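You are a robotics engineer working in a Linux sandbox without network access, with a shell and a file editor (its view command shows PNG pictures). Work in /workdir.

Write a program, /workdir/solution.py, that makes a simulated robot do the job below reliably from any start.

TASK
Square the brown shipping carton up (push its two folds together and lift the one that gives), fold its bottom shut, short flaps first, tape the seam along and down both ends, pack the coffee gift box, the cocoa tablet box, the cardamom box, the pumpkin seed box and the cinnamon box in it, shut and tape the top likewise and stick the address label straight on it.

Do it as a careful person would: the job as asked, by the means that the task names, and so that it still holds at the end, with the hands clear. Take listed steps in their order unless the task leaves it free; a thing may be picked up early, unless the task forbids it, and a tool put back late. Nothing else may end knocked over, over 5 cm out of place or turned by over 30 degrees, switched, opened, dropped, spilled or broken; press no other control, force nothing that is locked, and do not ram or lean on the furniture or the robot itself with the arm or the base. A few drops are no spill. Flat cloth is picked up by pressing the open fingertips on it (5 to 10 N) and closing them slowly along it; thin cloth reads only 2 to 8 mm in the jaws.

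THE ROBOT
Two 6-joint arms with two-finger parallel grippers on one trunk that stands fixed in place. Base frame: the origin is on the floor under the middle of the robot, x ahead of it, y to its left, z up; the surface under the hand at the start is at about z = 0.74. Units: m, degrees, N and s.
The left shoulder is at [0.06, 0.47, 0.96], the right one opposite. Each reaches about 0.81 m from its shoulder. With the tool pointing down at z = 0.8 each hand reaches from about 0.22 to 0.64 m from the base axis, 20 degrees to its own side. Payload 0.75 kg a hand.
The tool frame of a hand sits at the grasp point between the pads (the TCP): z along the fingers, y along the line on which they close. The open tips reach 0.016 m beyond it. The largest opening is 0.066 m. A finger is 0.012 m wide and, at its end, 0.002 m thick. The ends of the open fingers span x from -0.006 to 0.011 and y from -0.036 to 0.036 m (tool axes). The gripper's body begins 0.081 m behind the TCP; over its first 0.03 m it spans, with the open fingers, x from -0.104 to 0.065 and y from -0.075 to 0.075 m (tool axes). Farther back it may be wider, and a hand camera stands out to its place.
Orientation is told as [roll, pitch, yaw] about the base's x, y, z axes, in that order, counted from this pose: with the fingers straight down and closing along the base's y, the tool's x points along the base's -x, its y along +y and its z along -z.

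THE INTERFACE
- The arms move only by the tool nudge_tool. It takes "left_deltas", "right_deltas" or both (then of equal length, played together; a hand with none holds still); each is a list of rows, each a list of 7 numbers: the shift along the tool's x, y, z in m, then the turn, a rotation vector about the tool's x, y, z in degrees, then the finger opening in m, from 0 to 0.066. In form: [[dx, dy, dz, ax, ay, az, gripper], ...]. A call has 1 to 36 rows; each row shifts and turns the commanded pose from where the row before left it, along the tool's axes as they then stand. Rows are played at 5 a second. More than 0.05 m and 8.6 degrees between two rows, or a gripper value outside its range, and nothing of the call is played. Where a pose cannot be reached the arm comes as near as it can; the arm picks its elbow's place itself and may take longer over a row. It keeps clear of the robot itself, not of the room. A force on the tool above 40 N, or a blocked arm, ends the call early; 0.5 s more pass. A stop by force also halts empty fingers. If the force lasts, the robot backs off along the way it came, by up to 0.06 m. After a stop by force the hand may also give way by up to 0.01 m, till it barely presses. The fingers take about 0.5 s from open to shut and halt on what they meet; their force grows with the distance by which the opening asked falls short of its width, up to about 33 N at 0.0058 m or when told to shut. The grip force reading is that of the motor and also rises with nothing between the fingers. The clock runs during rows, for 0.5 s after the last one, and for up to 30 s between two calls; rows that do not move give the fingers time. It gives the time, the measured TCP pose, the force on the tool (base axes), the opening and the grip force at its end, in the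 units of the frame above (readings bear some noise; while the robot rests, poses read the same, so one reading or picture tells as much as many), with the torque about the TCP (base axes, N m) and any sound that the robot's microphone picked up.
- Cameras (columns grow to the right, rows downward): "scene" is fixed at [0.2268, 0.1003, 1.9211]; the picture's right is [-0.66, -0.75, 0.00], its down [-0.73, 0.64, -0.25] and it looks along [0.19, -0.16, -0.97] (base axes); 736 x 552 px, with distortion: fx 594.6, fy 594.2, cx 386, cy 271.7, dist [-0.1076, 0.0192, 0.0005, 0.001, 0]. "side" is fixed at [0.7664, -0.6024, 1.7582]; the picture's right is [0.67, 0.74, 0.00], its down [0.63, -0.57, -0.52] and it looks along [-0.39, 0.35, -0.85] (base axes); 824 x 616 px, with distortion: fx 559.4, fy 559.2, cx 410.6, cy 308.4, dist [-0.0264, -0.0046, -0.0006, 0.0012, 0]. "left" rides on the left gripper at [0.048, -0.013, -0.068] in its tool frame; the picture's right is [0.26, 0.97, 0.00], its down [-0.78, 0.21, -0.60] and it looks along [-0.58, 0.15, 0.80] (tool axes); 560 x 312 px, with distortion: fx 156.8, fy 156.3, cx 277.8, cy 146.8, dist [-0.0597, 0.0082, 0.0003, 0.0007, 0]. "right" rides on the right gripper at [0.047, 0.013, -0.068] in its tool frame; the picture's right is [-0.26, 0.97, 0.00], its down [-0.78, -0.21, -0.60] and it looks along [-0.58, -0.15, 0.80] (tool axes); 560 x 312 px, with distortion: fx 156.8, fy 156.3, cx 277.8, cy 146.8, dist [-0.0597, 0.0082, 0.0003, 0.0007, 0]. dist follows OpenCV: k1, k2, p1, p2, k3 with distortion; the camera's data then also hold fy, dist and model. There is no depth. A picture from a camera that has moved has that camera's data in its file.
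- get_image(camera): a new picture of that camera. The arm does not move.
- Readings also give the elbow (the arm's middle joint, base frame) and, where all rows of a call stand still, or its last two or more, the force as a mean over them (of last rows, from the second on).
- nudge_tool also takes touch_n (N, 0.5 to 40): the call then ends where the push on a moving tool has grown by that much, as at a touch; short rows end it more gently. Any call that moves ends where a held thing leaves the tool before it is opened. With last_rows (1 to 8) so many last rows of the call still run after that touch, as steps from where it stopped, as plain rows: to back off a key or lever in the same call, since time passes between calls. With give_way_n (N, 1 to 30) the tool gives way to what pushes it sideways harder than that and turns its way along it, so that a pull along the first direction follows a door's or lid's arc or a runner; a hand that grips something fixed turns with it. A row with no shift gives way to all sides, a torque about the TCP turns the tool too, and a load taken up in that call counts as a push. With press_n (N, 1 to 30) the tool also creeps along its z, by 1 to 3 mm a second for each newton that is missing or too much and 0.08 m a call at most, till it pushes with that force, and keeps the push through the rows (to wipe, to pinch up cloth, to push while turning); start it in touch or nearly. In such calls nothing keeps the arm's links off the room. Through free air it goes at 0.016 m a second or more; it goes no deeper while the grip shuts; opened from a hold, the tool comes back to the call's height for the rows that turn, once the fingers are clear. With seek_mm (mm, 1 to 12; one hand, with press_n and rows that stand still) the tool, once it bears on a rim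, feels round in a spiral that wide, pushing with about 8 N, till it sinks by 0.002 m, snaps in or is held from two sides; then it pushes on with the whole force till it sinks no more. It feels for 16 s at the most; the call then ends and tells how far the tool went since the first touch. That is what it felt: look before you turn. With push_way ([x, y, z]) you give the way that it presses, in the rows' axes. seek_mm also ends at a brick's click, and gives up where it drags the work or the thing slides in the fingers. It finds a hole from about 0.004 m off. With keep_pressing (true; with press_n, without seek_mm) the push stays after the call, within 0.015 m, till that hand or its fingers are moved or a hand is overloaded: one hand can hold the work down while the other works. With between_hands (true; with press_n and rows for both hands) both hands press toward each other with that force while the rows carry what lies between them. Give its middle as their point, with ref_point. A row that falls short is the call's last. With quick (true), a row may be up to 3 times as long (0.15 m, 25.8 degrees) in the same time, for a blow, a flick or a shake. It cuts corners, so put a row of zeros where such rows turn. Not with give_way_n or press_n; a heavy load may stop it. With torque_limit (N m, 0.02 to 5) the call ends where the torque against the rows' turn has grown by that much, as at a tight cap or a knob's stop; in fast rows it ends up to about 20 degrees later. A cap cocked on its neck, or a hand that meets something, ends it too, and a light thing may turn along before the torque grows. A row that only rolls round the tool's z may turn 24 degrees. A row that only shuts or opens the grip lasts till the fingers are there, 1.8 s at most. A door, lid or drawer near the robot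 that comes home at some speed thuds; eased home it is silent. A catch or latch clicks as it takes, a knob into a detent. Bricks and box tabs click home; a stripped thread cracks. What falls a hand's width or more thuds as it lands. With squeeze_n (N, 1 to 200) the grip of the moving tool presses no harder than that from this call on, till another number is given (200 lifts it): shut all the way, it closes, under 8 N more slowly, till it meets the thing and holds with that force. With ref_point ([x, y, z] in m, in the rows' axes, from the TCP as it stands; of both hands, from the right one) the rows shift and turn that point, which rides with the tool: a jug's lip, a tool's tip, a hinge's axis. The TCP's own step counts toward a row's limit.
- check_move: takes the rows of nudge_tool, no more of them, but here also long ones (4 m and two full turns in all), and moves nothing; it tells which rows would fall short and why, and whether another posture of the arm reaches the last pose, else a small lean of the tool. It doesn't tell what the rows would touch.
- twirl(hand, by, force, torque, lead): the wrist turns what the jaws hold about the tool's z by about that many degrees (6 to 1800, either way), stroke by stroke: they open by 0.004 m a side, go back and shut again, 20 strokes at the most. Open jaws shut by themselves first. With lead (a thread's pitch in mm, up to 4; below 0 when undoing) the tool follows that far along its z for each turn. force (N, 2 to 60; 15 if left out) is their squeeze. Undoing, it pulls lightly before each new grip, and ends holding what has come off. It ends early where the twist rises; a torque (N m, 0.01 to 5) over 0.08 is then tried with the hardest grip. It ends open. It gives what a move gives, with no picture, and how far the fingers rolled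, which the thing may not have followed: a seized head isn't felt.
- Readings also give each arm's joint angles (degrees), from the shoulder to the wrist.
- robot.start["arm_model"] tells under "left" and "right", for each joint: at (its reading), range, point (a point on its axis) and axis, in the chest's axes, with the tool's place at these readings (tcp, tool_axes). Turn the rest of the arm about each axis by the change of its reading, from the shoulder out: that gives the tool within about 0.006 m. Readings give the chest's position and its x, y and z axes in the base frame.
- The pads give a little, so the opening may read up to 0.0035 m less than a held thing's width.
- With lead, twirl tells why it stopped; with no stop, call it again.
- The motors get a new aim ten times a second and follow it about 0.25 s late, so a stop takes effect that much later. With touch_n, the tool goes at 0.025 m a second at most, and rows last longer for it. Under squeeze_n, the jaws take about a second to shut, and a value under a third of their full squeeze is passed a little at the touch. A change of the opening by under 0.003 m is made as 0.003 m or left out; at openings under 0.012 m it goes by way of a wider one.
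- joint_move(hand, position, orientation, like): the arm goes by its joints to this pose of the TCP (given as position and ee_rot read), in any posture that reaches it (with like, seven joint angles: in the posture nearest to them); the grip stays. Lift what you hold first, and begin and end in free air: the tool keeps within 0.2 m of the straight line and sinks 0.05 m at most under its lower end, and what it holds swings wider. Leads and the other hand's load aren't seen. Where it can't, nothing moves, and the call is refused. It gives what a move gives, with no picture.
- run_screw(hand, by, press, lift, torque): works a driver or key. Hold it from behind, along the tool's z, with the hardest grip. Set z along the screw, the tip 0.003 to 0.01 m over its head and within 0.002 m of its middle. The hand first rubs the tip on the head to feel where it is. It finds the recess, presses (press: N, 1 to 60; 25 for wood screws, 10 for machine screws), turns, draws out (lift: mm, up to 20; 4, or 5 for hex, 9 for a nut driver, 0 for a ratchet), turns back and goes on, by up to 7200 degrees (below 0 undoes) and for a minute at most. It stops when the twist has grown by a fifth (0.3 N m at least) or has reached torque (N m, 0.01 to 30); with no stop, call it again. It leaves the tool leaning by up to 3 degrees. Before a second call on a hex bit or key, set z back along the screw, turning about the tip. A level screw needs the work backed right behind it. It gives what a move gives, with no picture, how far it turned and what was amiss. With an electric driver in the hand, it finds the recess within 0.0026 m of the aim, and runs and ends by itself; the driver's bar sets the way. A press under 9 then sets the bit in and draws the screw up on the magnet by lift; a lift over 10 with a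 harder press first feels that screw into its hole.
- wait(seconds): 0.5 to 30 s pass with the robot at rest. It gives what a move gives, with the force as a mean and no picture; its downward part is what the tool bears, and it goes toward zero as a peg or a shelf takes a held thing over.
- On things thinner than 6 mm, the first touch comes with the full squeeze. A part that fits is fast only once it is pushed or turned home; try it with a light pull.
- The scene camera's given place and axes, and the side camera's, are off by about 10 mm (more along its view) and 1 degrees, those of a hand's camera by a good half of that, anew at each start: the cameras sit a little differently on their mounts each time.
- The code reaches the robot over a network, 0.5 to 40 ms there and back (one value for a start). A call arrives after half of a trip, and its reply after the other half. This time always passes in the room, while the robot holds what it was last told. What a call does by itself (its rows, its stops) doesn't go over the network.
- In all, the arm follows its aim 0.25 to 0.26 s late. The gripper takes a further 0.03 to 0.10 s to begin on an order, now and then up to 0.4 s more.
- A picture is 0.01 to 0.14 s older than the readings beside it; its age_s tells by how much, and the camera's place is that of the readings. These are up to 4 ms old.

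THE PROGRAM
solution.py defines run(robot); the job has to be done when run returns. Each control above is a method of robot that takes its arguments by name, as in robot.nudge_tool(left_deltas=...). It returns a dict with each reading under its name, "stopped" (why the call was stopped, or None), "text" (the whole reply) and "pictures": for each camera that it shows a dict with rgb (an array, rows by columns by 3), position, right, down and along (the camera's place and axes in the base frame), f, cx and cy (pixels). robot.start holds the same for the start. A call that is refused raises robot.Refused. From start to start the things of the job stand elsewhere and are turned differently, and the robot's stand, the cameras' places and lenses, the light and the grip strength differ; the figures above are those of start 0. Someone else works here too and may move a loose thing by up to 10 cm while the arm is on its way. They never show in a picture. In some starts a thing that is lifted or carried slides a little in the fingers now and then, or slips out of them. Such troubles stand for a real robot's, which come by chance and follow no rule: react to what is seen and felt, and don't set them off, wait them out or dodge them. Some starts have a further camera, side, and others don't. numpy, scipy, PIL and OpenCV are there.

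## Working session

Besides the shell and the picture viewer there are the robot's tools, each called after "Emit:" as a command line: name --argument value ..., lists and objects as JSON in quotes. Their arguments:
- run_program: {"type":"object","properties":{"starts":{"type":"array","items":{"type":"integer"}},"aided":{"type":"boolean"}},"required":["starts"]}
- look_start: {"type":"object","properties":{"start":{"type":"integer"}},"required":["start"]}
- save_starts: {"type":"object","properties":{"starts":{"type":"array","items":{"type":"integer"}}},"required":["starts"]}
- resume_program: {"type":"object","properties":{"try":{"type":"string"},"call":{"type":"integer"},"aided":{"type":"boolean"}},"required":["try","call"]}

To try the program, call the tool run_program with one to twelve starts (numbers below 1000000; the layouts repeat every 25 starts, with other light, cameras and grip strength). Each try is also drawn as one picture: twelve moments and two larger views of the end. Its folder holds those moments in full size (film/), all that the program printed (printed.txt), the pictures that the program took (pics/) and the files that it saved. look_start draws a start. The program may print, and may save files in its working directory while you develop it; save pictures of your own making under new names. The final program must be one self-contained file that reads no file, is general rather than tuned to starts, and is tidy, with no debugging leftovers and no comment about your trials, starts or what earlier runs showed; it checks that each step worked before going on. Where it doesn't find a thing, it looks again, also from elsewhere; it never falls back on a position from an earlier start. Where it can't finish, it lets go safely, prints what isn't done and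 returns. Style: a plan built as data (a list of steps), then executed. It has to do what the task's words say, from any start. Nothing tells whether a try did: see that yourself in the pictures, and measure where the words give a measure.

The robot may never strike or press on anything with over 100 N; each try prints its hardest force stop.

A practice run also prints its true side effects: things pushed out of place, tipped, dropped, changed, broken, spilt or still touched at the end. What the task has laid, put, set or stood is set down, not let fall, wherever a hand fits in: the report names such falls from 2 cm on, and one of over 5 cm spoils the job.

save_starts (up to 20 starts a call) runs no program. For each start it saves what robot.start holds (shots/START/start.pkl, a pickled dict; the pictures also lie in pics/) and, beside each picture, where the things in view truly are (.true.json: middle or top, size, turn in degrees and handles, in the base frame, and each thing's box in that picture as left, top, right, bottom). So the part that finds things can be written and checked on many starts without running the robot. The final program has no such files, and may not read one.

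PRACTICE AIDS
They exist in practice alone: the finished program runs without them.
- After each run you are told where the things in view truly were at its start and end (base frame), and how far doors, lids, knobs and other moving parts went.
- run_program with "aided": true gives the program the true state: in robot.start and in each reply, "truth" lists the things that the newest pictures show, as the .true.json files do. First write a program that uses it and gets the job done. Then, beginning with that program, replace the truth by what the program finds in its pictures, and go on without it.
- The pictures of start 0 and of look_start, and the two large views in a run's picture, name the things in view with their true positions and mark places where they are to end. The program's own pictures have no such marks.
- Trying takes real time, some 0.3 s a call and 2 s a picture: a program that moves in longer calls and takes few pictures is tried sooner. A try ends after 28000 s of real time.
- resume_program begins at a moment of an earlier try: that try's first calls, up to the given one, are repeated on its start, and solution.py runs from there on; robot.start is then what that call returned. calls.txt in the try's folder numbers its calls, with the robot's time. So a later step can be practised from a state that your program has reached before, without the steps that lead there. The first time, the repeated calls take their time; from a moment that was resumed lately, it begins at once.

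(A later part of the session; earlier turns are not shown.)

```bash
cd /workdir && ls && wc -l src/*.py dev/*.py && cat solution.py && cat dev/h.py
```

```text
dev
pics
runs
shots
solution.py
src
start0
tmp
tools
   154 src/a_geometry.py
   335 src/b_motion.py
   281 src/c_sight.py
   127 src/d_things.py
   145 src/e_job.py
   124 src/f_square.py
   104 src/g_fold.py
   166 src/h_tape.py
   138 src/i_pack.py
    93 src/j_label.py
    31 src/z_plan.py
    51 dev/clash.py
   166 dev/core0.py
     4 dev/drypatch.py
    85 dev/fold.py
    72 dev/geo.py
    61 dev/gunlab.py
    23 dev/gunx.py
   186 dev/h.py
    55 dev/lab.py
    20 dev/shots.py
    37 dev/sqx.py
    46 dev/truth.py
  2504 total
exec(open('/workdir/dev/h.py').read())
def run(robot):
    drive(robot,PLAN,('085_start11',31),'stand')
"""development harness: builds src into one module, logs, records replies, checkpoints the job"""
import sys,glob,pickle,os,copy,types,time,json,traceback
_src=''.join(open(f).read() for f in sorted(glob.glob('/workdir/src/*.py')))
_path='/workdir/tmp/lib_%d.py'%os.getpid() if os.getcwd()=='/workdir' else os.path.abspath('lib.py')
if os.getcwd()!='/workdir': open(_path,'w').write(_src)
else:
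    import linecache; linecache.cache[_path]=(len(_src),None,_src.splitlines(True),_path)
lib=types.ModuleType('lib'); sys.modules['lib']=lib; exec(compile(_src,_path,'exec'),lib.__dict__)
from lib import *
sys.path.insert(0,'/workdir/dev')
from truth import carton_truth,gun_truth
np.set_printoptions(precision=4,suppress=True,linewidth=200)
D=types.SimpleNamespace(n=0,truth={},gauge=(np.eye(3),np.zeros(3)),mute=False,job=None,record=True,out=None,step='',dry=False)
def log(*a):
    if D.out: print(*a,file=D.out); return
    with open('log.txt','a') as f: print(*a,file=f)
lib.log=log; lib.DRY=False
def mm(v): return (np.asarray(v)*1000).round(0).astype(int)
lib.mm=mm
def loadall(f):
    o=[]; f=open(f,'rb')
    try:
        while 1: o.append(pickle.load(f))
    except EOFError: return o
def pack(r):
    r=dict(r); r['pictures']={k:{**p,'rgb':cv2.imencode('.png',p['rgb'])[1]} for k,p in r.get('pictures',{}).items()}; return r
def unpack(r):
    r=dict(r); r['pictures']={k:{**p,'rgb':cv2.imdecode(p['rgb'],1)} for k,p in r.get('pictures',{}).items()}; return r
def take(r):
    if 'truth' in r:
        T={t['name'].replace('brown shipping ',''):t for t in r['truth']}; has=any('flap' in k or 'wall' in k for k in T)
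        D.truth={**{k:v for k,v in D.truth.items() if not(has and 'carton' in k)},**{k:v for k,v in T.items() if has or 'carton' not in k}}; D.stale=not has
_call=Rig.call
def call(s,name,**kw):
    D.n+=1; k=len(s.sounds)
    try: r=_call(s,name,**kw)
    except s.robot.Refused as e:
        log('REFUSED',D.n,name,str(e)[:100])
        if D.record: pickle.dump((D.n,name,None),open('replies.pkl','ab'))
        raise
    take(r)
    if 'left_position' in r: D.F=[vec(*r[k+'_contact_force']).round().astype(int) for k in SIDES]
    if D.record: pickle.dump((D.n,name,pack(r)),open('replies.pkl','ab'))
    if r.get('stopped'): log('STOP',D.n,r['stopped'][:90])
    if [x for x in s.sounds[k:] if not(D.mute and x=='rip')]: log('SND',D.n,*s.sounds[k:])
    if 'out of reach' in r['text']: log('REACH',D.n)
    return r
Rig.call=call
Rig.__getstate__=lambda s:{k:v for k,v in s.__dict__.items() if k!='robot'}
def mark(name,step=None):
    if D.record: pickle.dump((D.n,name,step,pickle.dumps((D.job,D.gauge,D.truth))),open('marks.pkl','ab'))
    log('MARK',D.n,name)
lib.mark=mark
def restore(robot,run,call):
    n,name,step,blob=[m for m in loadall('/workdir/runs/%s/marks.pkl'%run) if m[0]==call][-1]
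    D.job,D.gauge,D.truth=pickle.loads(blob); D.n=n; D.job.rig.robot=robot
    if type(robot).__name__=='Mock': robot.dry(D.job)
    return step
def setgauge():
    C=carton_truth(D.truth); c=D.job.carton
    if C: R=rot_z(c.yaw-yaw_of(C['R'][:,0])); D.gauge=R,c.centre-R@flat(C['t'])
def mine(p): return D.gauge[0]@vec(*p)+D.gauge[1]
def ct():
    C=carton_truth(D.truth)
    if C: C.update(R=D.gauge[0]@C['R'],t=mine(C['t']),c=mine(C['c']))
    return C
def angles(tag=''):
    C=ct()
    if D.dry: return
    if not C: return log(tag,D.n,'no truth')
    R=C['R']; up=abs(R[2,0])>.7
    log(tag,D.n,'STALE'*getattr(D,'stale',0),'th=%.0f'%C['th'],'c' if up else 'o',mm(C['c' if up else 't']),'yaw=%.1f'%yaw_of(R[:,1 if up else 0]),'tilt=%.0f'%np.degrees(np.arccos(abs(R[2,0 if up else 2]))),*['%s=%.0f'%(k,v) for k,v in sorted(C['fl'].items(),key=lambda kv:kv[0][::-1]) if abs(v)>3],'lag',*[mm(a.lag) for a in D.job.rig.arms.values()])
lib.angles=angles
def forces(tag=''): log(tag,D.n,*[x for a,F in zip(D.job.rig.arms.values(),D.F) for x in('|',mm(a.tips),'lag',mm(a.lag),'F',F)])
lib.forces=forces
def snap(cam,tag=''):
    r=D.job.rig.call('get_image',camera=cam); cv2.imwrite('im%03d_%s_%s.png'%(D.n,tag,cam),r['pictures'][cam]['rgb'][:,:,::-1])
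lib.snap=snap
def drive(robot,plan,source=None,upto=None):
    """run plan (name, step, args) from its start or from the mark source=(run, call)"""
    D.dry=type(robot).__name__=='Mock'; first=0
    if source: first=restore(robot,*source) or 0
    else: D.job=Job(robot); take(robot.start); D.record and pickle.dump((0,'start',pack(robot.start)),open('replies.pkl','ab'))
    if source and isinstance(first,str): names=[p[0] for p in plan]; first=names.index(first) if first in names else 0
    for i,(what,step,*args) in list(enumerate(plan))[first:]:
        mark(what,what); t0=time.process_time()
        try: step(D.job,*args)
        except Trouble as e: log('TROUBLE',D.n,what,e); angles('at'); mark('trouble'); return False
        except Exception: log('CRASH',D.n,traceback.format_exc()[-700:]); mark('crash'); return False
        if step is survey: setgauge(); calib(D.job)
        angles('done %.0fs'%(time.process_time()-t0))
        if what==upto: break
    mark('end',plan[i+1][0] if i+1<len(plan) else None); return True
class Replay:
    """gives back the recorded replies of a run"""
    class Refused(Exception): pass
    def __init__(s,run,call=0):
        s.R={n:(name,r) for n,name,r in loadall('/workdir/runs/%s/replies.pkl'%run)}; s.start=unpack(s.R[0][1]) if 0 in s.R else None; s.n=call; D.record=False; D.out=sys.stdout; D.n=call
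    def __getattr__(s,name):
        def f(**kw):
            s.n+=1
            while s.R[s.n][0]!=name: s.n+=1
            if s.R[s.n][1] is None: raise s.Refused()
            return unpack(s.R[s.n][1])
        return f
def montage(ims,cols,name='m',scale=1):
    h=max(i.shape[0] for i in ims); w=max(i.shape[1] for i in ims); ims=list(ims)+[np.zeros((1,1,3),np.uint8)]*(-len(ims)%cols)
    P=[cv2.copyMakeBorder(np.uint8(i),0,h-i.shape[0],0,w-i.shape[1],0) for i in ims]
    M=np.vstack([np.hstack(P[i:i+cols]) for i in range(0,len(P),cols)])
    cv2.imwrite('/workdir/tmp/%s.png'%name,cv2.resize(M,None,fx=scale,fy=scale,interpolation=cv2.INTER_AREA)[:,:,::-1])
def draw(V,S,k=1):
    im=cv2.resize(np.uint8(V.rgb),None,fx=k,fy=k,interpolation=cv2.INTER_CUBIC); V.place()
    for sh in S:
        e=Sighting(V,sh,3)
        if not len(e.found): continue
        ok=np.zeros(len(e.found),bool); ok[e.found]=np.abs(e.misses())<1.2
        for p,o in zip(V.project(e.points()),ok): cv2.circle(im,tuple(((p+.5)*k).astype(int)),int(k>1),(0,255,0) if o else (255,0,255),-1)
    return im
lib.draw=draw
def calib(job):
    o=[]
    for n,sh in job.loose.items():
        t=D.truth.get(n) or D.truth.get('red '+n)
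        if t:
            p=mine(t['handles'][0] if 'gun' in n else t['centre']); o.append('%s %s %.1f'%(n[:4],mm(sh.value[:2]-p[:2]),wrap(sh.yaw-t['yaw']-(0 if 'gun' in n else 90)-yaw_of(D.gauge[0][:,0]),180)))
    log('  gauge',mm(mine((.45,0,0))-vec(.45,0,0))[:2],'%.2f'%yaw_of(D.gauge[0][:,0]),'edge %.3f'%job.near_edge,*o)
    for a in job.rig.arms.values(): log('  ',a.side,a.offsets.value.round(1),mm(a.seat.value[:3]),a.seat.value[3:5].round(1),mm(a.mount.value[:3]))
def report(job,shape,views,sightings):
    C=ct(); v=shape.value; e=''
    if C:
        up=abs(C['R'][2,0])>.7; e='err %s yaw %.1f th %.1f'%(mm(v[:2]-C['c' if up else 't'][:2]),wrap(v[2]-yaw_of(C['R'][:,1 if up else 0]),180),v[3]-C['th'])
    log('  seen',D.n,mm(v[:2]),v[2:].round(0).astype(int),e,'match',*['%.2f'%match([s]) for s in sightings])
    if D.record: cv2.imwrite('fit%03d.jpg'%D.n,np.vstack([cv2.resize(draw(views[0],[shape]),(560,420))]+[draw(V,[shape]) for V in views[1:]])[:,:,::-1])
lib.report=report
def seen(job,name,view,sightings):
    sh=job.loose[name]; t=D.truth.get(name) or D.truth.get('red '+name); e=''
    if t: p=mine(t['handles'][0] if 'gun' in name else t['centre']); e='err %s %.1f'%(mm(sh.value[:2]-p[:2]),wrap(sh.yaw-t['yaw']-(0 if 'gun' in name else 90)-yaw_of(D.gauge[0][:,0]),180))
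    log('  over',D.n,name[:4],mm(sh.value[:2]),'%.0f'%sh.yaw,e,'match %.2f'%match(sightings))
    if D.record: cv2.imwrite('fit%03d.jpg'%D.n,draw(view,[sh],2)[:,:,::-1])
lib.seen=seen
def truegun():
    """roller and axes of the gun in the right hand"""
    t=gun_truth(D.truth)
    if not t or D.dry: return None,None
    d=D.gauge[0]@t['d']; z=-D.job.rig.right.pose.R[:,2]; z=unit(z-d*(d@z)); G=np.c_[d,np.cross(z,d),z]@rot_z(-10.2)
    return mine(t['h'])+G@ROLLER,G
def inhand(tag=''):
    r,G=truegun(); a=D.job.rig.right; P=a.pose
    if r is not None: log(tag,D.n,'roller in hand',mm((r-P.p)@P.R),'turn',rotvec(P.R.T@G@DOWN@rot_z(180)).round(1),'gap',a.gap,'lag',mm(a.lag),a.q.round(0).astype(int))
lib.inhand=inhand
def rolled(tag,want):
    r,G=truegun(); C=ct(); a=D.job.rig.right; site=D.job.site
    if r is None or not C: return
    t=heading(yaw_of(C['R'][:,1])); t=t*np.sign(t@site.along); M=np.array([t,np.cross(t,Z),Z]); x=-G[:,0]
    log(tag,D.n,'want',mm(want[:2]),want[2],'true',mm(M@(r-C['c'])),'al %.0f'%np.degrees(np.arctan2(x[2],x@t)),'ax',np.degrees(M@G[:,2])[[0,2]].round().astype(int),'lag',mm(M@a.lag),'slid',mm(M@(C['c']-site.centre))[:2],'%.1f'%wrap(yaw_of(t)-site.yaw),'fl',*['%.0f'%v for k,v in sorted(C['fl'].items()) if k[0] in 'fb' and v>20],'rips',D.job.rig.sounds.count('rip'))
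lib.rolled=rolled; D.mute=True
def boxlog(name,arm,tag):
    if D.dry: return
    t=D.truth.get(name); C=ct(); site=D.job.site; M=np.array([site.along,site.across,Z]); o=[]
    if t:
        c=mine(t['centre']); P=arm.pose
        o=['hand',mm((c-P.p)@P.R),'tilt',t.get('tilt')]+(['at',mm(M@(c-site.centre-FLOOR*Z)),'yaw %.0f'%wrap(t['yaw']-90+yaw_of(D.gauge[0][:,0])-site.yaw,180)] if tag!='lifted' else [])
    if C and tag not in('lifted','over'): o+=['slid',mm(M@(C['c']-site.centre))[:2],*['%s=%.0f'%(k,v) for k,v in C['fl'].items() if k[1]=='t' and abs(v)>3]]
    log('  ',name[:4],tag,D.n,*o,'lag',mm(M@arm.lag),'gap',arm.gap)
lib.boxlog=boxlog
def labellog(tag):
    if D.dry: return
    t=D.truth.get('address label'); f=D.truth.get('label feeder'); a=D.job.rig.left; site=D.job.site; M=np.array([site.along,site.across,Z])
    if t: c=mine(t['centre']); log('  label',tag,D.n,'hand',mm((c-a.tips)@a.pose.R),'site',mm(M@(c-site.at(0,0,LONG_HINGE))),'yaw',t['yaw'],'tilt',t['tilt'],'z',t['foot_top_z'],'size',t['size'],'feeder',f and (mm(f['centre'][:2]),f['yaw']),'gap',a.gap,'lag',mm(a.lag),mm(D.job.rig.right.lag))
    else: log('  label',tag,'unseen')
lib.labellog=labellog
exec(open('/workdir/dev/clash.py').read())
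def views_at(run,call,count=3):
    """job and the last pictures up to that call, offline"""
    run=os.path.basename(glob.glob('/workdir/runs/%s*'%run)[0]); D.record=False; D.out=sys.stdout
    n0=max(m[0] for m in loadall('/workdir/runs/%s/marks.pkl'%run) if m[0]<call); restore(None,run,n0); job=D.job
    RR=[x for x in loadall('/workdir/runs/%s/replies.pkl'%run) if n0<x[0]<=call and x[2]]; want=[n for n,k,r in RR if k=='get_image'][-count:]; V=[]
    for n,k,r in RR:
        take(r)
        if 'left_position' in r:
            for a in job.rig.arms.values(): a.read(r)
        if n in want: (cam,p),=unpack(r)['pictures'].items(); V.append(job.eyes.view(cam,p))
    return job,V
def trueshape():
    C=ct(); up=C['R'][2,0]; e='b' if up<0 else 't'; yaw=yaw_of(C['R'][:,1]*(1 if up<0 else -1)); o='fbrl' if up<0 else 'fblr'
    return Site(flat(C['c']),yaw,ON_FLAPS if up<0 else ON_BOTTOM,C['th'] if up<0 else 180-C['th']),[C['fl'].get(w+e,0) for w in o]
```

```bash
cd /workdir && cat src/a_geometry.py src/b_motion.py
```

```text
"""Assembles a flat shipping carton, packs five boxes in it, tapes it shut and labels it.

Lengths are in metres and angles in degrees, in the robot's base frame.
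"""
import re
from collections import namedtuple
from functools import partial

import cv2
import numpy as np
from scipy import ndimage
from scipy.optimize import least_squares
from scipy.spatial import cKDTree
from scipy.spatial.transform import Rotation

# --------------------------------------------------------------------------- geometry

X, Y, Z = np.eye(3)
DOWN = np.diag([-1.0, 1.0, -1.0])  # tool axes with the fingers straight down
TABLE = 0.74
TIP = 0.016  # the fingertips reach this far beyond the tool's centre point
OPEN = 0.066

Pose = namedtuple("Pose", "p R gap", defaults=(None, None))  # None keeps that part as it is


class Trouble(Exception):
    """A step did not work."""


def require(condition, complaint):
    if not condition:
        raise Trouble(complaint)


def vec(*values):
    return np.array(values, float)


def norm(v):
    return float(np.linalg.norm(v))


def unit(v):
    return np.asarray(v, float) / norm(v)


def sin(angle):
    return np.sin(np.radians(angle))


def cos(angle):
    return np.cos(np.radians(angle))


def tan(angle):
    return np.tan(np.radians(angle))


def wrap(angle, period=360):
    return (angle + period / 2) % period - period / 2


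def heading(yaw):
    return vec(cos(yaw), sin(yaw), 0)


def yaw_of(v):
    return float(np.degrees(np.arctan2(v[1], v[0])))


def flat(p):
    return vec(p[0], p[1], 0)


def rot_x(a):
    return np.array([[1, 0, 0], [0, cos(a), -sin(a)], [0, sin(a), cos(a)]])


def rot_y(a):
    return np.array([[cos(a), 0, sin(a)], [0, 1, 0], [-sin(a), 0, cos(a)]])


def rot_z(a):
    return np.array([[cos(a), -sin(a), 0], [sin(a), cos(a), 0], [0, 0, 1]])


def rotvec(R):
    return Rotation.from_matrix(R).as_rotvec(degrees=True)


def rotation(v):
    return cv2.Rodrigues(np.radians(np.asarray(v, float)))[0]


def aim(z, x=None, y=None):
    """Tool axes with the fingers along z and the tool's x (or y) as near as can be to x (or y)."""
    z = unit(z)
    if y is None:
        y = np.cross(z, x)
    y = unit(y - z * (z @ y))
    return np.column_stack([np.cross(y, z), y, z])


def pointing(yaw, pitch, flip=1):
    """Tool axes pointing toward yaw and pitch below level, the fingers side by side."""
    return aim(heading(yaw) * cos(pitch) - Z * sin(pitch), y=flip * heading(yaw + 90))


def tips_at(point, R, gap=None):
    return Pose(point - TIP * R[:, 2], R, gap)


def backed(pose, distance, gap=None):
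    """The pose drawn back along its fingers."""
    return Pose(pose.p - distance * pose.R[:, 2], pose.R, pose.gap if gap is None else gap)


def shifted(pose, offset, gap=None):
    return Pose(pose.p + offset, pose.R, pose.gap if gap is None else gap)


def between(a, b, share):
    return Pose(a.p + (b.p - a.p) * share, a.R @ rotation(rotvec(a.R.T @ b.R) * share), b.gap)


def ramp(value, low, high):
    return np.clip((value - low) / (high - low), 0, 1)


def grid(*ranges):
    return np.stack(np.meshgrid(*ranges, indexing="ij"), -1).reshape(-1, len(ranges))


def block(centre, axes, half):
    """A cuboid as four rows: its centre and its three half edges."""
    return np.vstack([centre, (axes * half).T])


def span(low, high):
    return block(np.add(low, high) / 2, np.eye(3), np.abs(np.subtract(high, low)) / 2)


def placed(blocks, origin, axes):
    blocks = np.asarray(blocks) @ axes.T
    blocks[:, 0] += origin
    return blocks


class Guess:
    """Numbers that pictures are to pin down, and how far off they may be beforehand."""

    def __init__(self, value, spread):
        self.value, self.prior, self.spread = vec(*value), vec(*value), vec(*spread)


# --------------------------------------------------------------------------- arms

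SIDES = ("left", "right")
JOINT_MIN = vec(-175, -104, 2, -175, -105, -175)
JOINT_MAX = vec(175, 70, 178, 175, 126, 175)
ELBOW = vec(0.06, 0, 0.3)  # from the shoulder, with the upper arm upright
FOREARM = 0.3
HAND = 0.1997  # from the wrist to the tool's centre point
REACH = 0.565  # the wrist is kept this near to the shoulder
FRICTION = vec(0.15, 0.8, 0.36, 0.12, 0.17, 0.2)  # how far each joint trails its command
SAG_WRIST = vec(0, 2.7, 0.8, 0, 0, 0)  # how far it sags for each metre of lever to the wrist
SAG_HAND = vec(0, 0.7, 1.0, 1.8, 1.5, 0)  # and from there to the fingers
GIVE = vec(0.32, 0.32, 0.17, 0.72, 0.3, 3)  # how far it gives for each newton metre
ROWS_PER_CALL = 36
Posture = namedtuple("Posture", "q gap", defaults=(OPEN,))
PARKED = Posture((-55, -40, 120, 0, 90, 0))  # out of the scene camera's view of the table


def hand_blocks(gap):
    """Fingers, then the body of a hand, in the tool's axes."""
    fingers = [span((-wide, way * gap / 2, start), (wide, way * (gap / 2 + thick), end)) for way in (1, -1)
               for wide, thick, start, end in ((0.011, 0.008, 0, TIP), (0.019, 0.018, -0.025, 0), (0.029, 0.028, -0.08, -0.025))]
    return np.array(fingers + [span((-0.025, -0.075, -0.107), (0.025, 0.075, -0.081)),
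                               span((-0.113, -0.023, -0.145), (-0.04, 0.023, -0.098)),
                               span((0.03, -0.03, -0.1), (0.065, 0.03, -0.075)),
                               span((-0.045, -0.03, -0.235), (0.035, 0.03, -0.1))])


def link_block(start, end, across, half):
    return block((start + end) / 2, aim(end - start, y=across), (half, half, norm(end - start) / 2 + half))


class Arm:
    """One arm: its kinematics, its readings and what it has been told."""

    def __init__(self, side):
        self.side = side
        self.sign = 1 if side == "right" else -1
        self.shoulder = vec(0.06, -0.47 * self.sign, 0.96)
        self.offsets = Guess([0] * 6, [1.5, 1, 1.5, 2.5, 2.5, 2.5])  # of the joints from their readings
        self.seat = Guess([0] * 6, [0.007, 0.007, 0.004, 0.25, 0.25, 0.01])  # shift and tilt of the shoulder
        self.mount = Guess([0] * 6, [0.004, 0.004, 0.006, 0.6, 0.6, 0.6])  # shift and turn of the hand camera
        self.told = self.q = self.gap = None  # as read
        self.goal_q = self.goal_gap = None  # where it is meant to be
        self.sent = None  # the commanded pose that brings it there
        self.way = np.zeros(6)  # in which sense each joint moved last
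        self.trim = np.zeros(6)  # what a load adds to the joints' sag
        self.adrift = False  # whether the robot's command may differ from the one sent

    def read(self, reply):
        angles = Rotation.from_euler("xyz", reply[self.side + "_ee_rot"], degrees=True)
        self.told = Pose(vec(*reply[self.side + "_position"]), angles.as_matrix() @ DOWN)
        self.q = np.delete(vec(*reply[self.side + "_joint angles"]), 2)
        self.gap = reply[self.side + "_finger_gap"]

    @property
    def pose(self):
        return self.corrected(self.told, self.q)

    @property
    def goal(self):
        return self.pose_at(self.goal_q, self.goal_gap)

    @property
    def tips(self):
        return self.pose.p + TIP * self.pose.R[:, 2]

    @property
    def lag(self):
        """How far the tool stands off its goal, which is how hard it presses."""
        return self.pose.p - self.goal.p

    def ideal(self, q):
        """Elbow, wrist and tool points from the shoulder, the tool's axes and the joints' axes of a faultless arm."""
        s = self.sign
        turret = rot_z(s * q[0])
        forearm = turret @ rot_y(q[1] + q[2])
        twisted = forearm @ rot_z(s * q[3])
        R = twisted @ rot_y(q[4]) @ rot_z(s * q[5])
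        elbow = turret @ rot_y(q[1]) @ ELBOW
        wrist = elbow + FOREARM * forearm[:, 2]
        axes = np.array([s * Z, turret[:, 1], turret[:, 1], s * forearm[:, 2], twisted[:, 1], s * R[:, 2]])
        return np.array([elbow, wrist, wrist + HAND * R[:, 2]]), R, axes

    def links(self, q):
        """Elbow, wrist and tool points and the tool's axes when the joints read q."""
        points, R, _ = self.ideal(q + self.offsets.value)
        tilt = rotation(self.seat.value[3:])
        return points @ tilt.T + self.shoulder + self.seat.value[:3], tilt @ R

    def pose_at(self, q, gap=None):
        points, R = self.links(q)
        return Pose(points[2], R, gap)

    def corrected(self, told, q):
        (points, R, _), real = self.ideal(q), self.pose_at(q)
        return Pose(real.p + told.p - self.shoulder - points[2], real.R @ R.T @ told.R)

    def blocks(self, q, gap):
        """The hand's blocks, then forearm and upper arm."""
        (elbow, wrist, tool), R = self.links(q)
        across = heading(self.sign * q[0] + 90)
        return np.vstack([placed(hand_blocks(gap), tool, R),
                          [link_block(elbow, wrist, across, 0.033), link_block(self.shoulder, elbow, across, 0.04)]])

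    def reach(self, pose):
        return norm(pose.p - HAND * pose.R[:, 2] - self.shoulder - self.seat.value[:3])

    def eased(self, pose):
        """The pose, leaned about its fingertips as far toward the shoulder as it takes to reach it."""
        if self.reach(pose) <= REACH:
            return pose
        fingers, length = pose.R[:, 2], HAND + TIP
        tips = pose.p + TIP * fingers
        ray = tips - self.shoulder - self.seat.value[:3]
        most = np.arccos(min((ray @ ray + length ** 2 - REACH ** 2) / (2 * norm(ray) * length), 1))
        lean = np.degrees(np.arccos(fingers @ unit(ray)) - most)
        return tips_at(tips, rotation(lean * unit(np.cross(fingers, ray))) @ pose.R, pose.gap)

    def joints_for(self, pose, near=None):
        """Joint readings for the pose, with the wrist nearest to near or least twisted; None if it is too far away."""
        s, tilt = self.sign, rotation(self.seat.value[3:])
        w = (pose.p - HAND * pose.R[:, 2] - self.shoulder - self.seat.value[:3]) @ tilt
        upper, slant = norm(ELBOW), np.degrees(np.arctan2(ELBOW[0], ELBOW[2]))
        c = (w @ w - upper ** 2 - FOREARM ** 2) / (2 * upper * FOREARM)
        if abs(c) > 1:
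            return None
        bend = np.degrees(np.arccos(c))
        lean = np.degrees(np.arctan2(np.hypot(w[0], w[1]), w[2])
                          - np.arctan2(FOREARM * sin(bend), upper + FOREARM * c))
        M = (tilt @ rot_z(yaw_of(w)) @ rot_y(lean + bend)).T @ pose.R
        twist, roll = yaw_of(M[:, 2]), yaw_of((-M[2, 0], M[2, 1]))
        pitch = np.degrees(np.arccos(np.clip(M[2, 2], -1, 1)))
        arm = (s * yaw_of(w), lean - slant, bend + slant)
        both = (vec(*arm, s * twist, pitch, s * roll), vec(*arm, s * twist + 180, -pitch, s * roll + 180))
        return min((wrap(q - self.offsets.value) for q in both),
                   key=lambda q: abs(q[3]) + 10 * max(-35 - q[4], 0) if near is None else np.abs(wrap(q - near))[3:].sum())

    def along_line(self, start, end, q, count):
        """Joint readings from q on, in so many steps along the straight way between two poses."""
        angles = [q]
        for share in np.arange(1, count + 1) / count:
            angles.append(self.joints_for(between(start, end, share), angles[-1]))
            require(within_limits(angles[-1]), f"the {self.side} arm cannot follow the way to {end.p.round(2)}")
        return np.array(angles)

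    def ways_along(self, path):
        """With the wrist bent either way: how far the joints keep off their limits along the poses, and the first posture."""
        path = [self.eased(pose) for pose in path]
        q = self.joints_for(path[0])
        for angles in ([q], [self.joints_for(path[0], wrap(q + (0, 0, 0, 180, -2 * q[4], 180)))]):
            for pose in path[1:]:
                angles.append(angles[-1] + wrap(self.joints_for(pose, angles[-1]) - angles[-1]))
            yield np.minimum(angles - JOINT_MIN, JOINT_MAX - angles)[:, 3:].min(), Posture(tuple(angles[0]), path[0].gap)

    def start_of(self, path):
        return max(self.ways_along(path))[1]

    def can_reach(self, pose, margin=4, reach=0.585):
        return self.reach(pose) < reach and within_limits(self.joints_for(pose), margin)

    def pushing(self, pose, force):
        """The pose to aim at so that the fingertips push with that force when they are held in the pose."""
        q = self.joints_for(self.eased(pose), self.goal_q)
        (elbow, wrist, tool), R, axes = self.ideal(q)
        levers = tool + TIP * R[:, 2] - np.array([0 * Z, 0 * Z, elbow, wrist, wrist, wrist])
        return self.pose_at(q + GIVE * (np.cross(axes, levers) @ force), pose.gap)

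    def command_for(self, q, way):
        """The pose to command so that the soft joints come to rest at q."""
        (elbow, wrist, tool), _, axes = self.ideal(q)
        hubs = np.array([0 * Z, 0 * Z, elbow, wrist, wrist, wrist])
        lift = SAG_WRIST * np.cross(axes, wrist - hubs)[:, 2] + SAG_HAND * np.cross(axes, tool - wrist)[:, 2]
        points, R, _ = self.ideal(np.clip(q + lift + FRICTION * way + self.trim, JOINT_MIN + 0.5, JOINT_MAX - 0.5))
        return Pose(self.shoulder + points[2], R)

    def row_to(self, q, gap):
        """The next row of a nudge, which takes the arm on to the joint angles q."""
        self.way = np.clip(self.way + (q - self.goal_q) / 0.15, -1, 1)
        self.goal_q, self.goal_gap = q, gap
        new, old = self.command_for(q, self.way), self.sent
        shift, turn = old.R.T @ (new.p - old.p), rotvec(old.R.T @ new.R)
        shift *= min(1, 0.049 / max(norm(shift), 1e-9))
        turn *= min(1, 8.5 / max(norm(turn), 1e-9))
        self.sent = Pose(old.p + old.R @ shift, old.R @ rotation(turn))
        return [*map(float, shift), *map(float, turn), float(np.clip(gap, 0, OPEN))]

    def rest_where_it_is(self, gap):
        """After a stop the robot's command is the pose at which it stands."""
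        self.goal_q, self.goal_gap, self.sent, self.adrift = self.q, gap, self.told, True


def within_limits(q, margin=0):
    return q is not None and bool((q > JOINT_MIN + margin).all() and (q < JOINT_MAX - margin).all())


class Rig:
    """Moves both arms along paths of poses."""

    def __init__(self, robot):
        self.robot = robot
        self.arms = {side: Arm(side) for side in SIDES}
        self.left, self.right = self.arms.values()
        self.sounds = []
        for arm in self.arms.values():
            arm.read(robot.start)
            arm.rest_where_it_is(OPEN)

    def call(self, name, **arguments):
        reply = getattr(self.robot, name)(**arguments)
        if "left_position" in reply:
            for arm in self.arms.values():
                arm.read(reply)
        for heard in re.findall(r"heard: (.*)", reply["text"]):
            self.sounds += re.findall(r"\w+", heard)
        for side in re.findall(r"(left|right) hand out of reach", reply["text"]):
            self.arms[side].adrift = True
        return reply

    def anchor(self, side):
        """Tell an arm in free air its pose outright, as rows only ever add to the pose commanded before."""
        arm = self.arms[side]
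        if arm.adrift or np.abs(arm.goal_q - arm.q).max() > 8:
            pose = arm.command_for(arm.goal_q, arm.way)
            angles = Rotation.from_matrix(pose.R @ DOWN).as_euler("xyz", degrees=True)
            try:
                self.call("joint_move", hand=side, position=pose.p.tolist(), orientation=angles.tolist(),
                          like=np.insert(arm.goal_q, 2, 0).tolist())
                arm.sent, arm.adrift = pose, False
            except self.robot.Refused:
                pass

    def leap(self, arm, posture):
        """Go to a posture through a straight wrist, where rows would leave open which way it bends."""
        arm.goal_q = vec(*posture.q)
        self.anchor(arm.side)
        require(np.abs(arm.goal_q - arm.q).max() < 15, f"the {arm.side} arm has not come to its posture")

    def plan(self, paths, step, turn, by_joints):
        """Joint angles and finger openings, row by row, for paths that both arms follow together."""
        rows = {side: [] for side in paths}
        here = {side: (self.arms[side].goal, self.arms[side].goal_q) for side in paths}
        for index in range(max(map(len, paths.values()))):
            legs, count = {}, 1
            for side, path in paths.items():
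                arm, (start, q0) = self.arms[side], here[side]
                end = path[min(index, len(path) - 1)]
                if isinstance(end, Posture):
                    end, q1 = arm.pose_at(vec(*end.q), end.gap), vec(*end.q)
                else:
                    end = arm.eased(Pose(*(old if new is None else new for old, new in zip(start, end))))
                    q1 = arm.joints_for(end)
                require(not by_joints or within_limits(q1), f"the {side} arm cannot reach {end.p.round(2)}")
                samples = [arm.pose_at(q) for q in np.linspace(q0, q1, 13)] if by_joints else [start, end]
                pace = max(max(norm(b.p - a.p) / step, norm(rotvec(a.R.T @ b.R)) / turn)
                           for a, b in zip(samples, samples[1:]))
                count = max(count, int(np.ceil(max(pace * (len(samples) - 1), by_joints and np.abs(q1 - q0).max() / 12))))
                legs[side] = start, end, q0, q1
            for count in (count, 2 * count, 3 * count):
                parts = {side: np.linspace(q0, q1, count + 1) if by_joints else self.arms[side].along_line(start, end, q0, count)
                         for side, (start, end, q0, q1) in legs.items()}
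                fastest = max(np.abs(np.diff(part, axis=0)).max() for part in parts.values())
                if fastest < 16:
                    break
            require(fastest < 60, "a wrist cannot follow its way")
            for side, (_, end, _, _) in legs.items():
                rows[side] += [(q, end.gap) for q in parts[side][1:]]
                here[side] = end, parts[side][-1]
        return rows

    def play(self, rows):
        """Play planned rows; returns why the robot stopped, or None."""
        while len(next(iter(rows.values()))):
            deltas = {side + "_deltas": [self.arms[side].row_to(*row) for row in part[:ROWS_PER_CALL]]
                      for side, part in rows.items()}
            stopped, done = self.call("nudge_tool", **deltas)["stopped"], ROWS_PER_CALL
            if stopped:
                at = re.search(r"row (\d+)", stopped)
                done = min(int(at.group(1)) if at else done, len(next(iter(deltas.values()))))
                for side, part in rows.items():
                    self.arms[side].rest_where_it_is(part[max(done - 1, 0)][1])
                if "left the tool" not in stopped:
                    return stopped
                rows = {side: part[:done] + part[max(done - 1, 0):] for side, part in rows.items()}
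            rows = {side: part[done:] for side, part in rows.items()}
        return None

    def move(self, left=None, right=None, step=0.025, turn=6, rest=1, by_joints=False):
        """Move to a pose or through a list of poses, by at most step and turn a row, and rest some rows."""
        paths = {side: path if isinstance(path, list) else [path]
                 for side, path in zip(SIDES, (left, right)) if path is not None}
        rows = self.plan(paths, step, turn, by_joints)
        return self.play({side: part + part[-1:] * rest for side, part in rows.items()})

    def swing(self, left=None, right=None):
        """Move through free air by the joints."""
        stopped = self.move(left, right, step=0.04, turn=8, rest=2, by_joints=True)
        require(not stopped, f"an arm was stopped on its way: {stopped}")
        for side, path in zip(SIDES, (left, right)):
            if path is not None:
                self.anchor(side)

    def move_one(self, arm, path, **pace):
        return self.move(**{arm.side: path}, **pace)

    def swing_one(self, arm, path):
        self.swing(**{arm.side: path})

    def follow(self, pairs, **pace):
        """Move both hands through a list of pairs of poses."""
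        return self.move(*map(list, zip(*pairs)), **pace)

    def back_off(self, distance, gap=None):
        self.move(*(backed(arm.goal, distance, gap) for arm in self.arms.values()))

    def grip(self, rest=4, **gaps):
        self.move(**{side: Pose(None, None, gap) for side, gap in gaps.items()}, rest=rest)

    def settle(self, *sides, tries=2):
        """In free air, take out what the arms stand off their goals."""
        for side in sides or SIDES:
            self.anchor(side)
        for _ in range(tries):
            rows = {}
            for side in sides or SIDES:
                arm = self.arms[side]
                error = arm.goal_q - arm.q
                if norm(arm.lag) > 0.0015 or np.abs(error[3:]).max() > 0.7:
                    arm.trim = np.clip(arm.trim + error, -4, 4)
                    arm.way = np.where(np.abs(error) > 0.12, np.sign(error), arm.way)
                    rows[side] = [(arm.goal_q, arm.goal_gap)] * 2
            if rows:
                self.play(rows)
```

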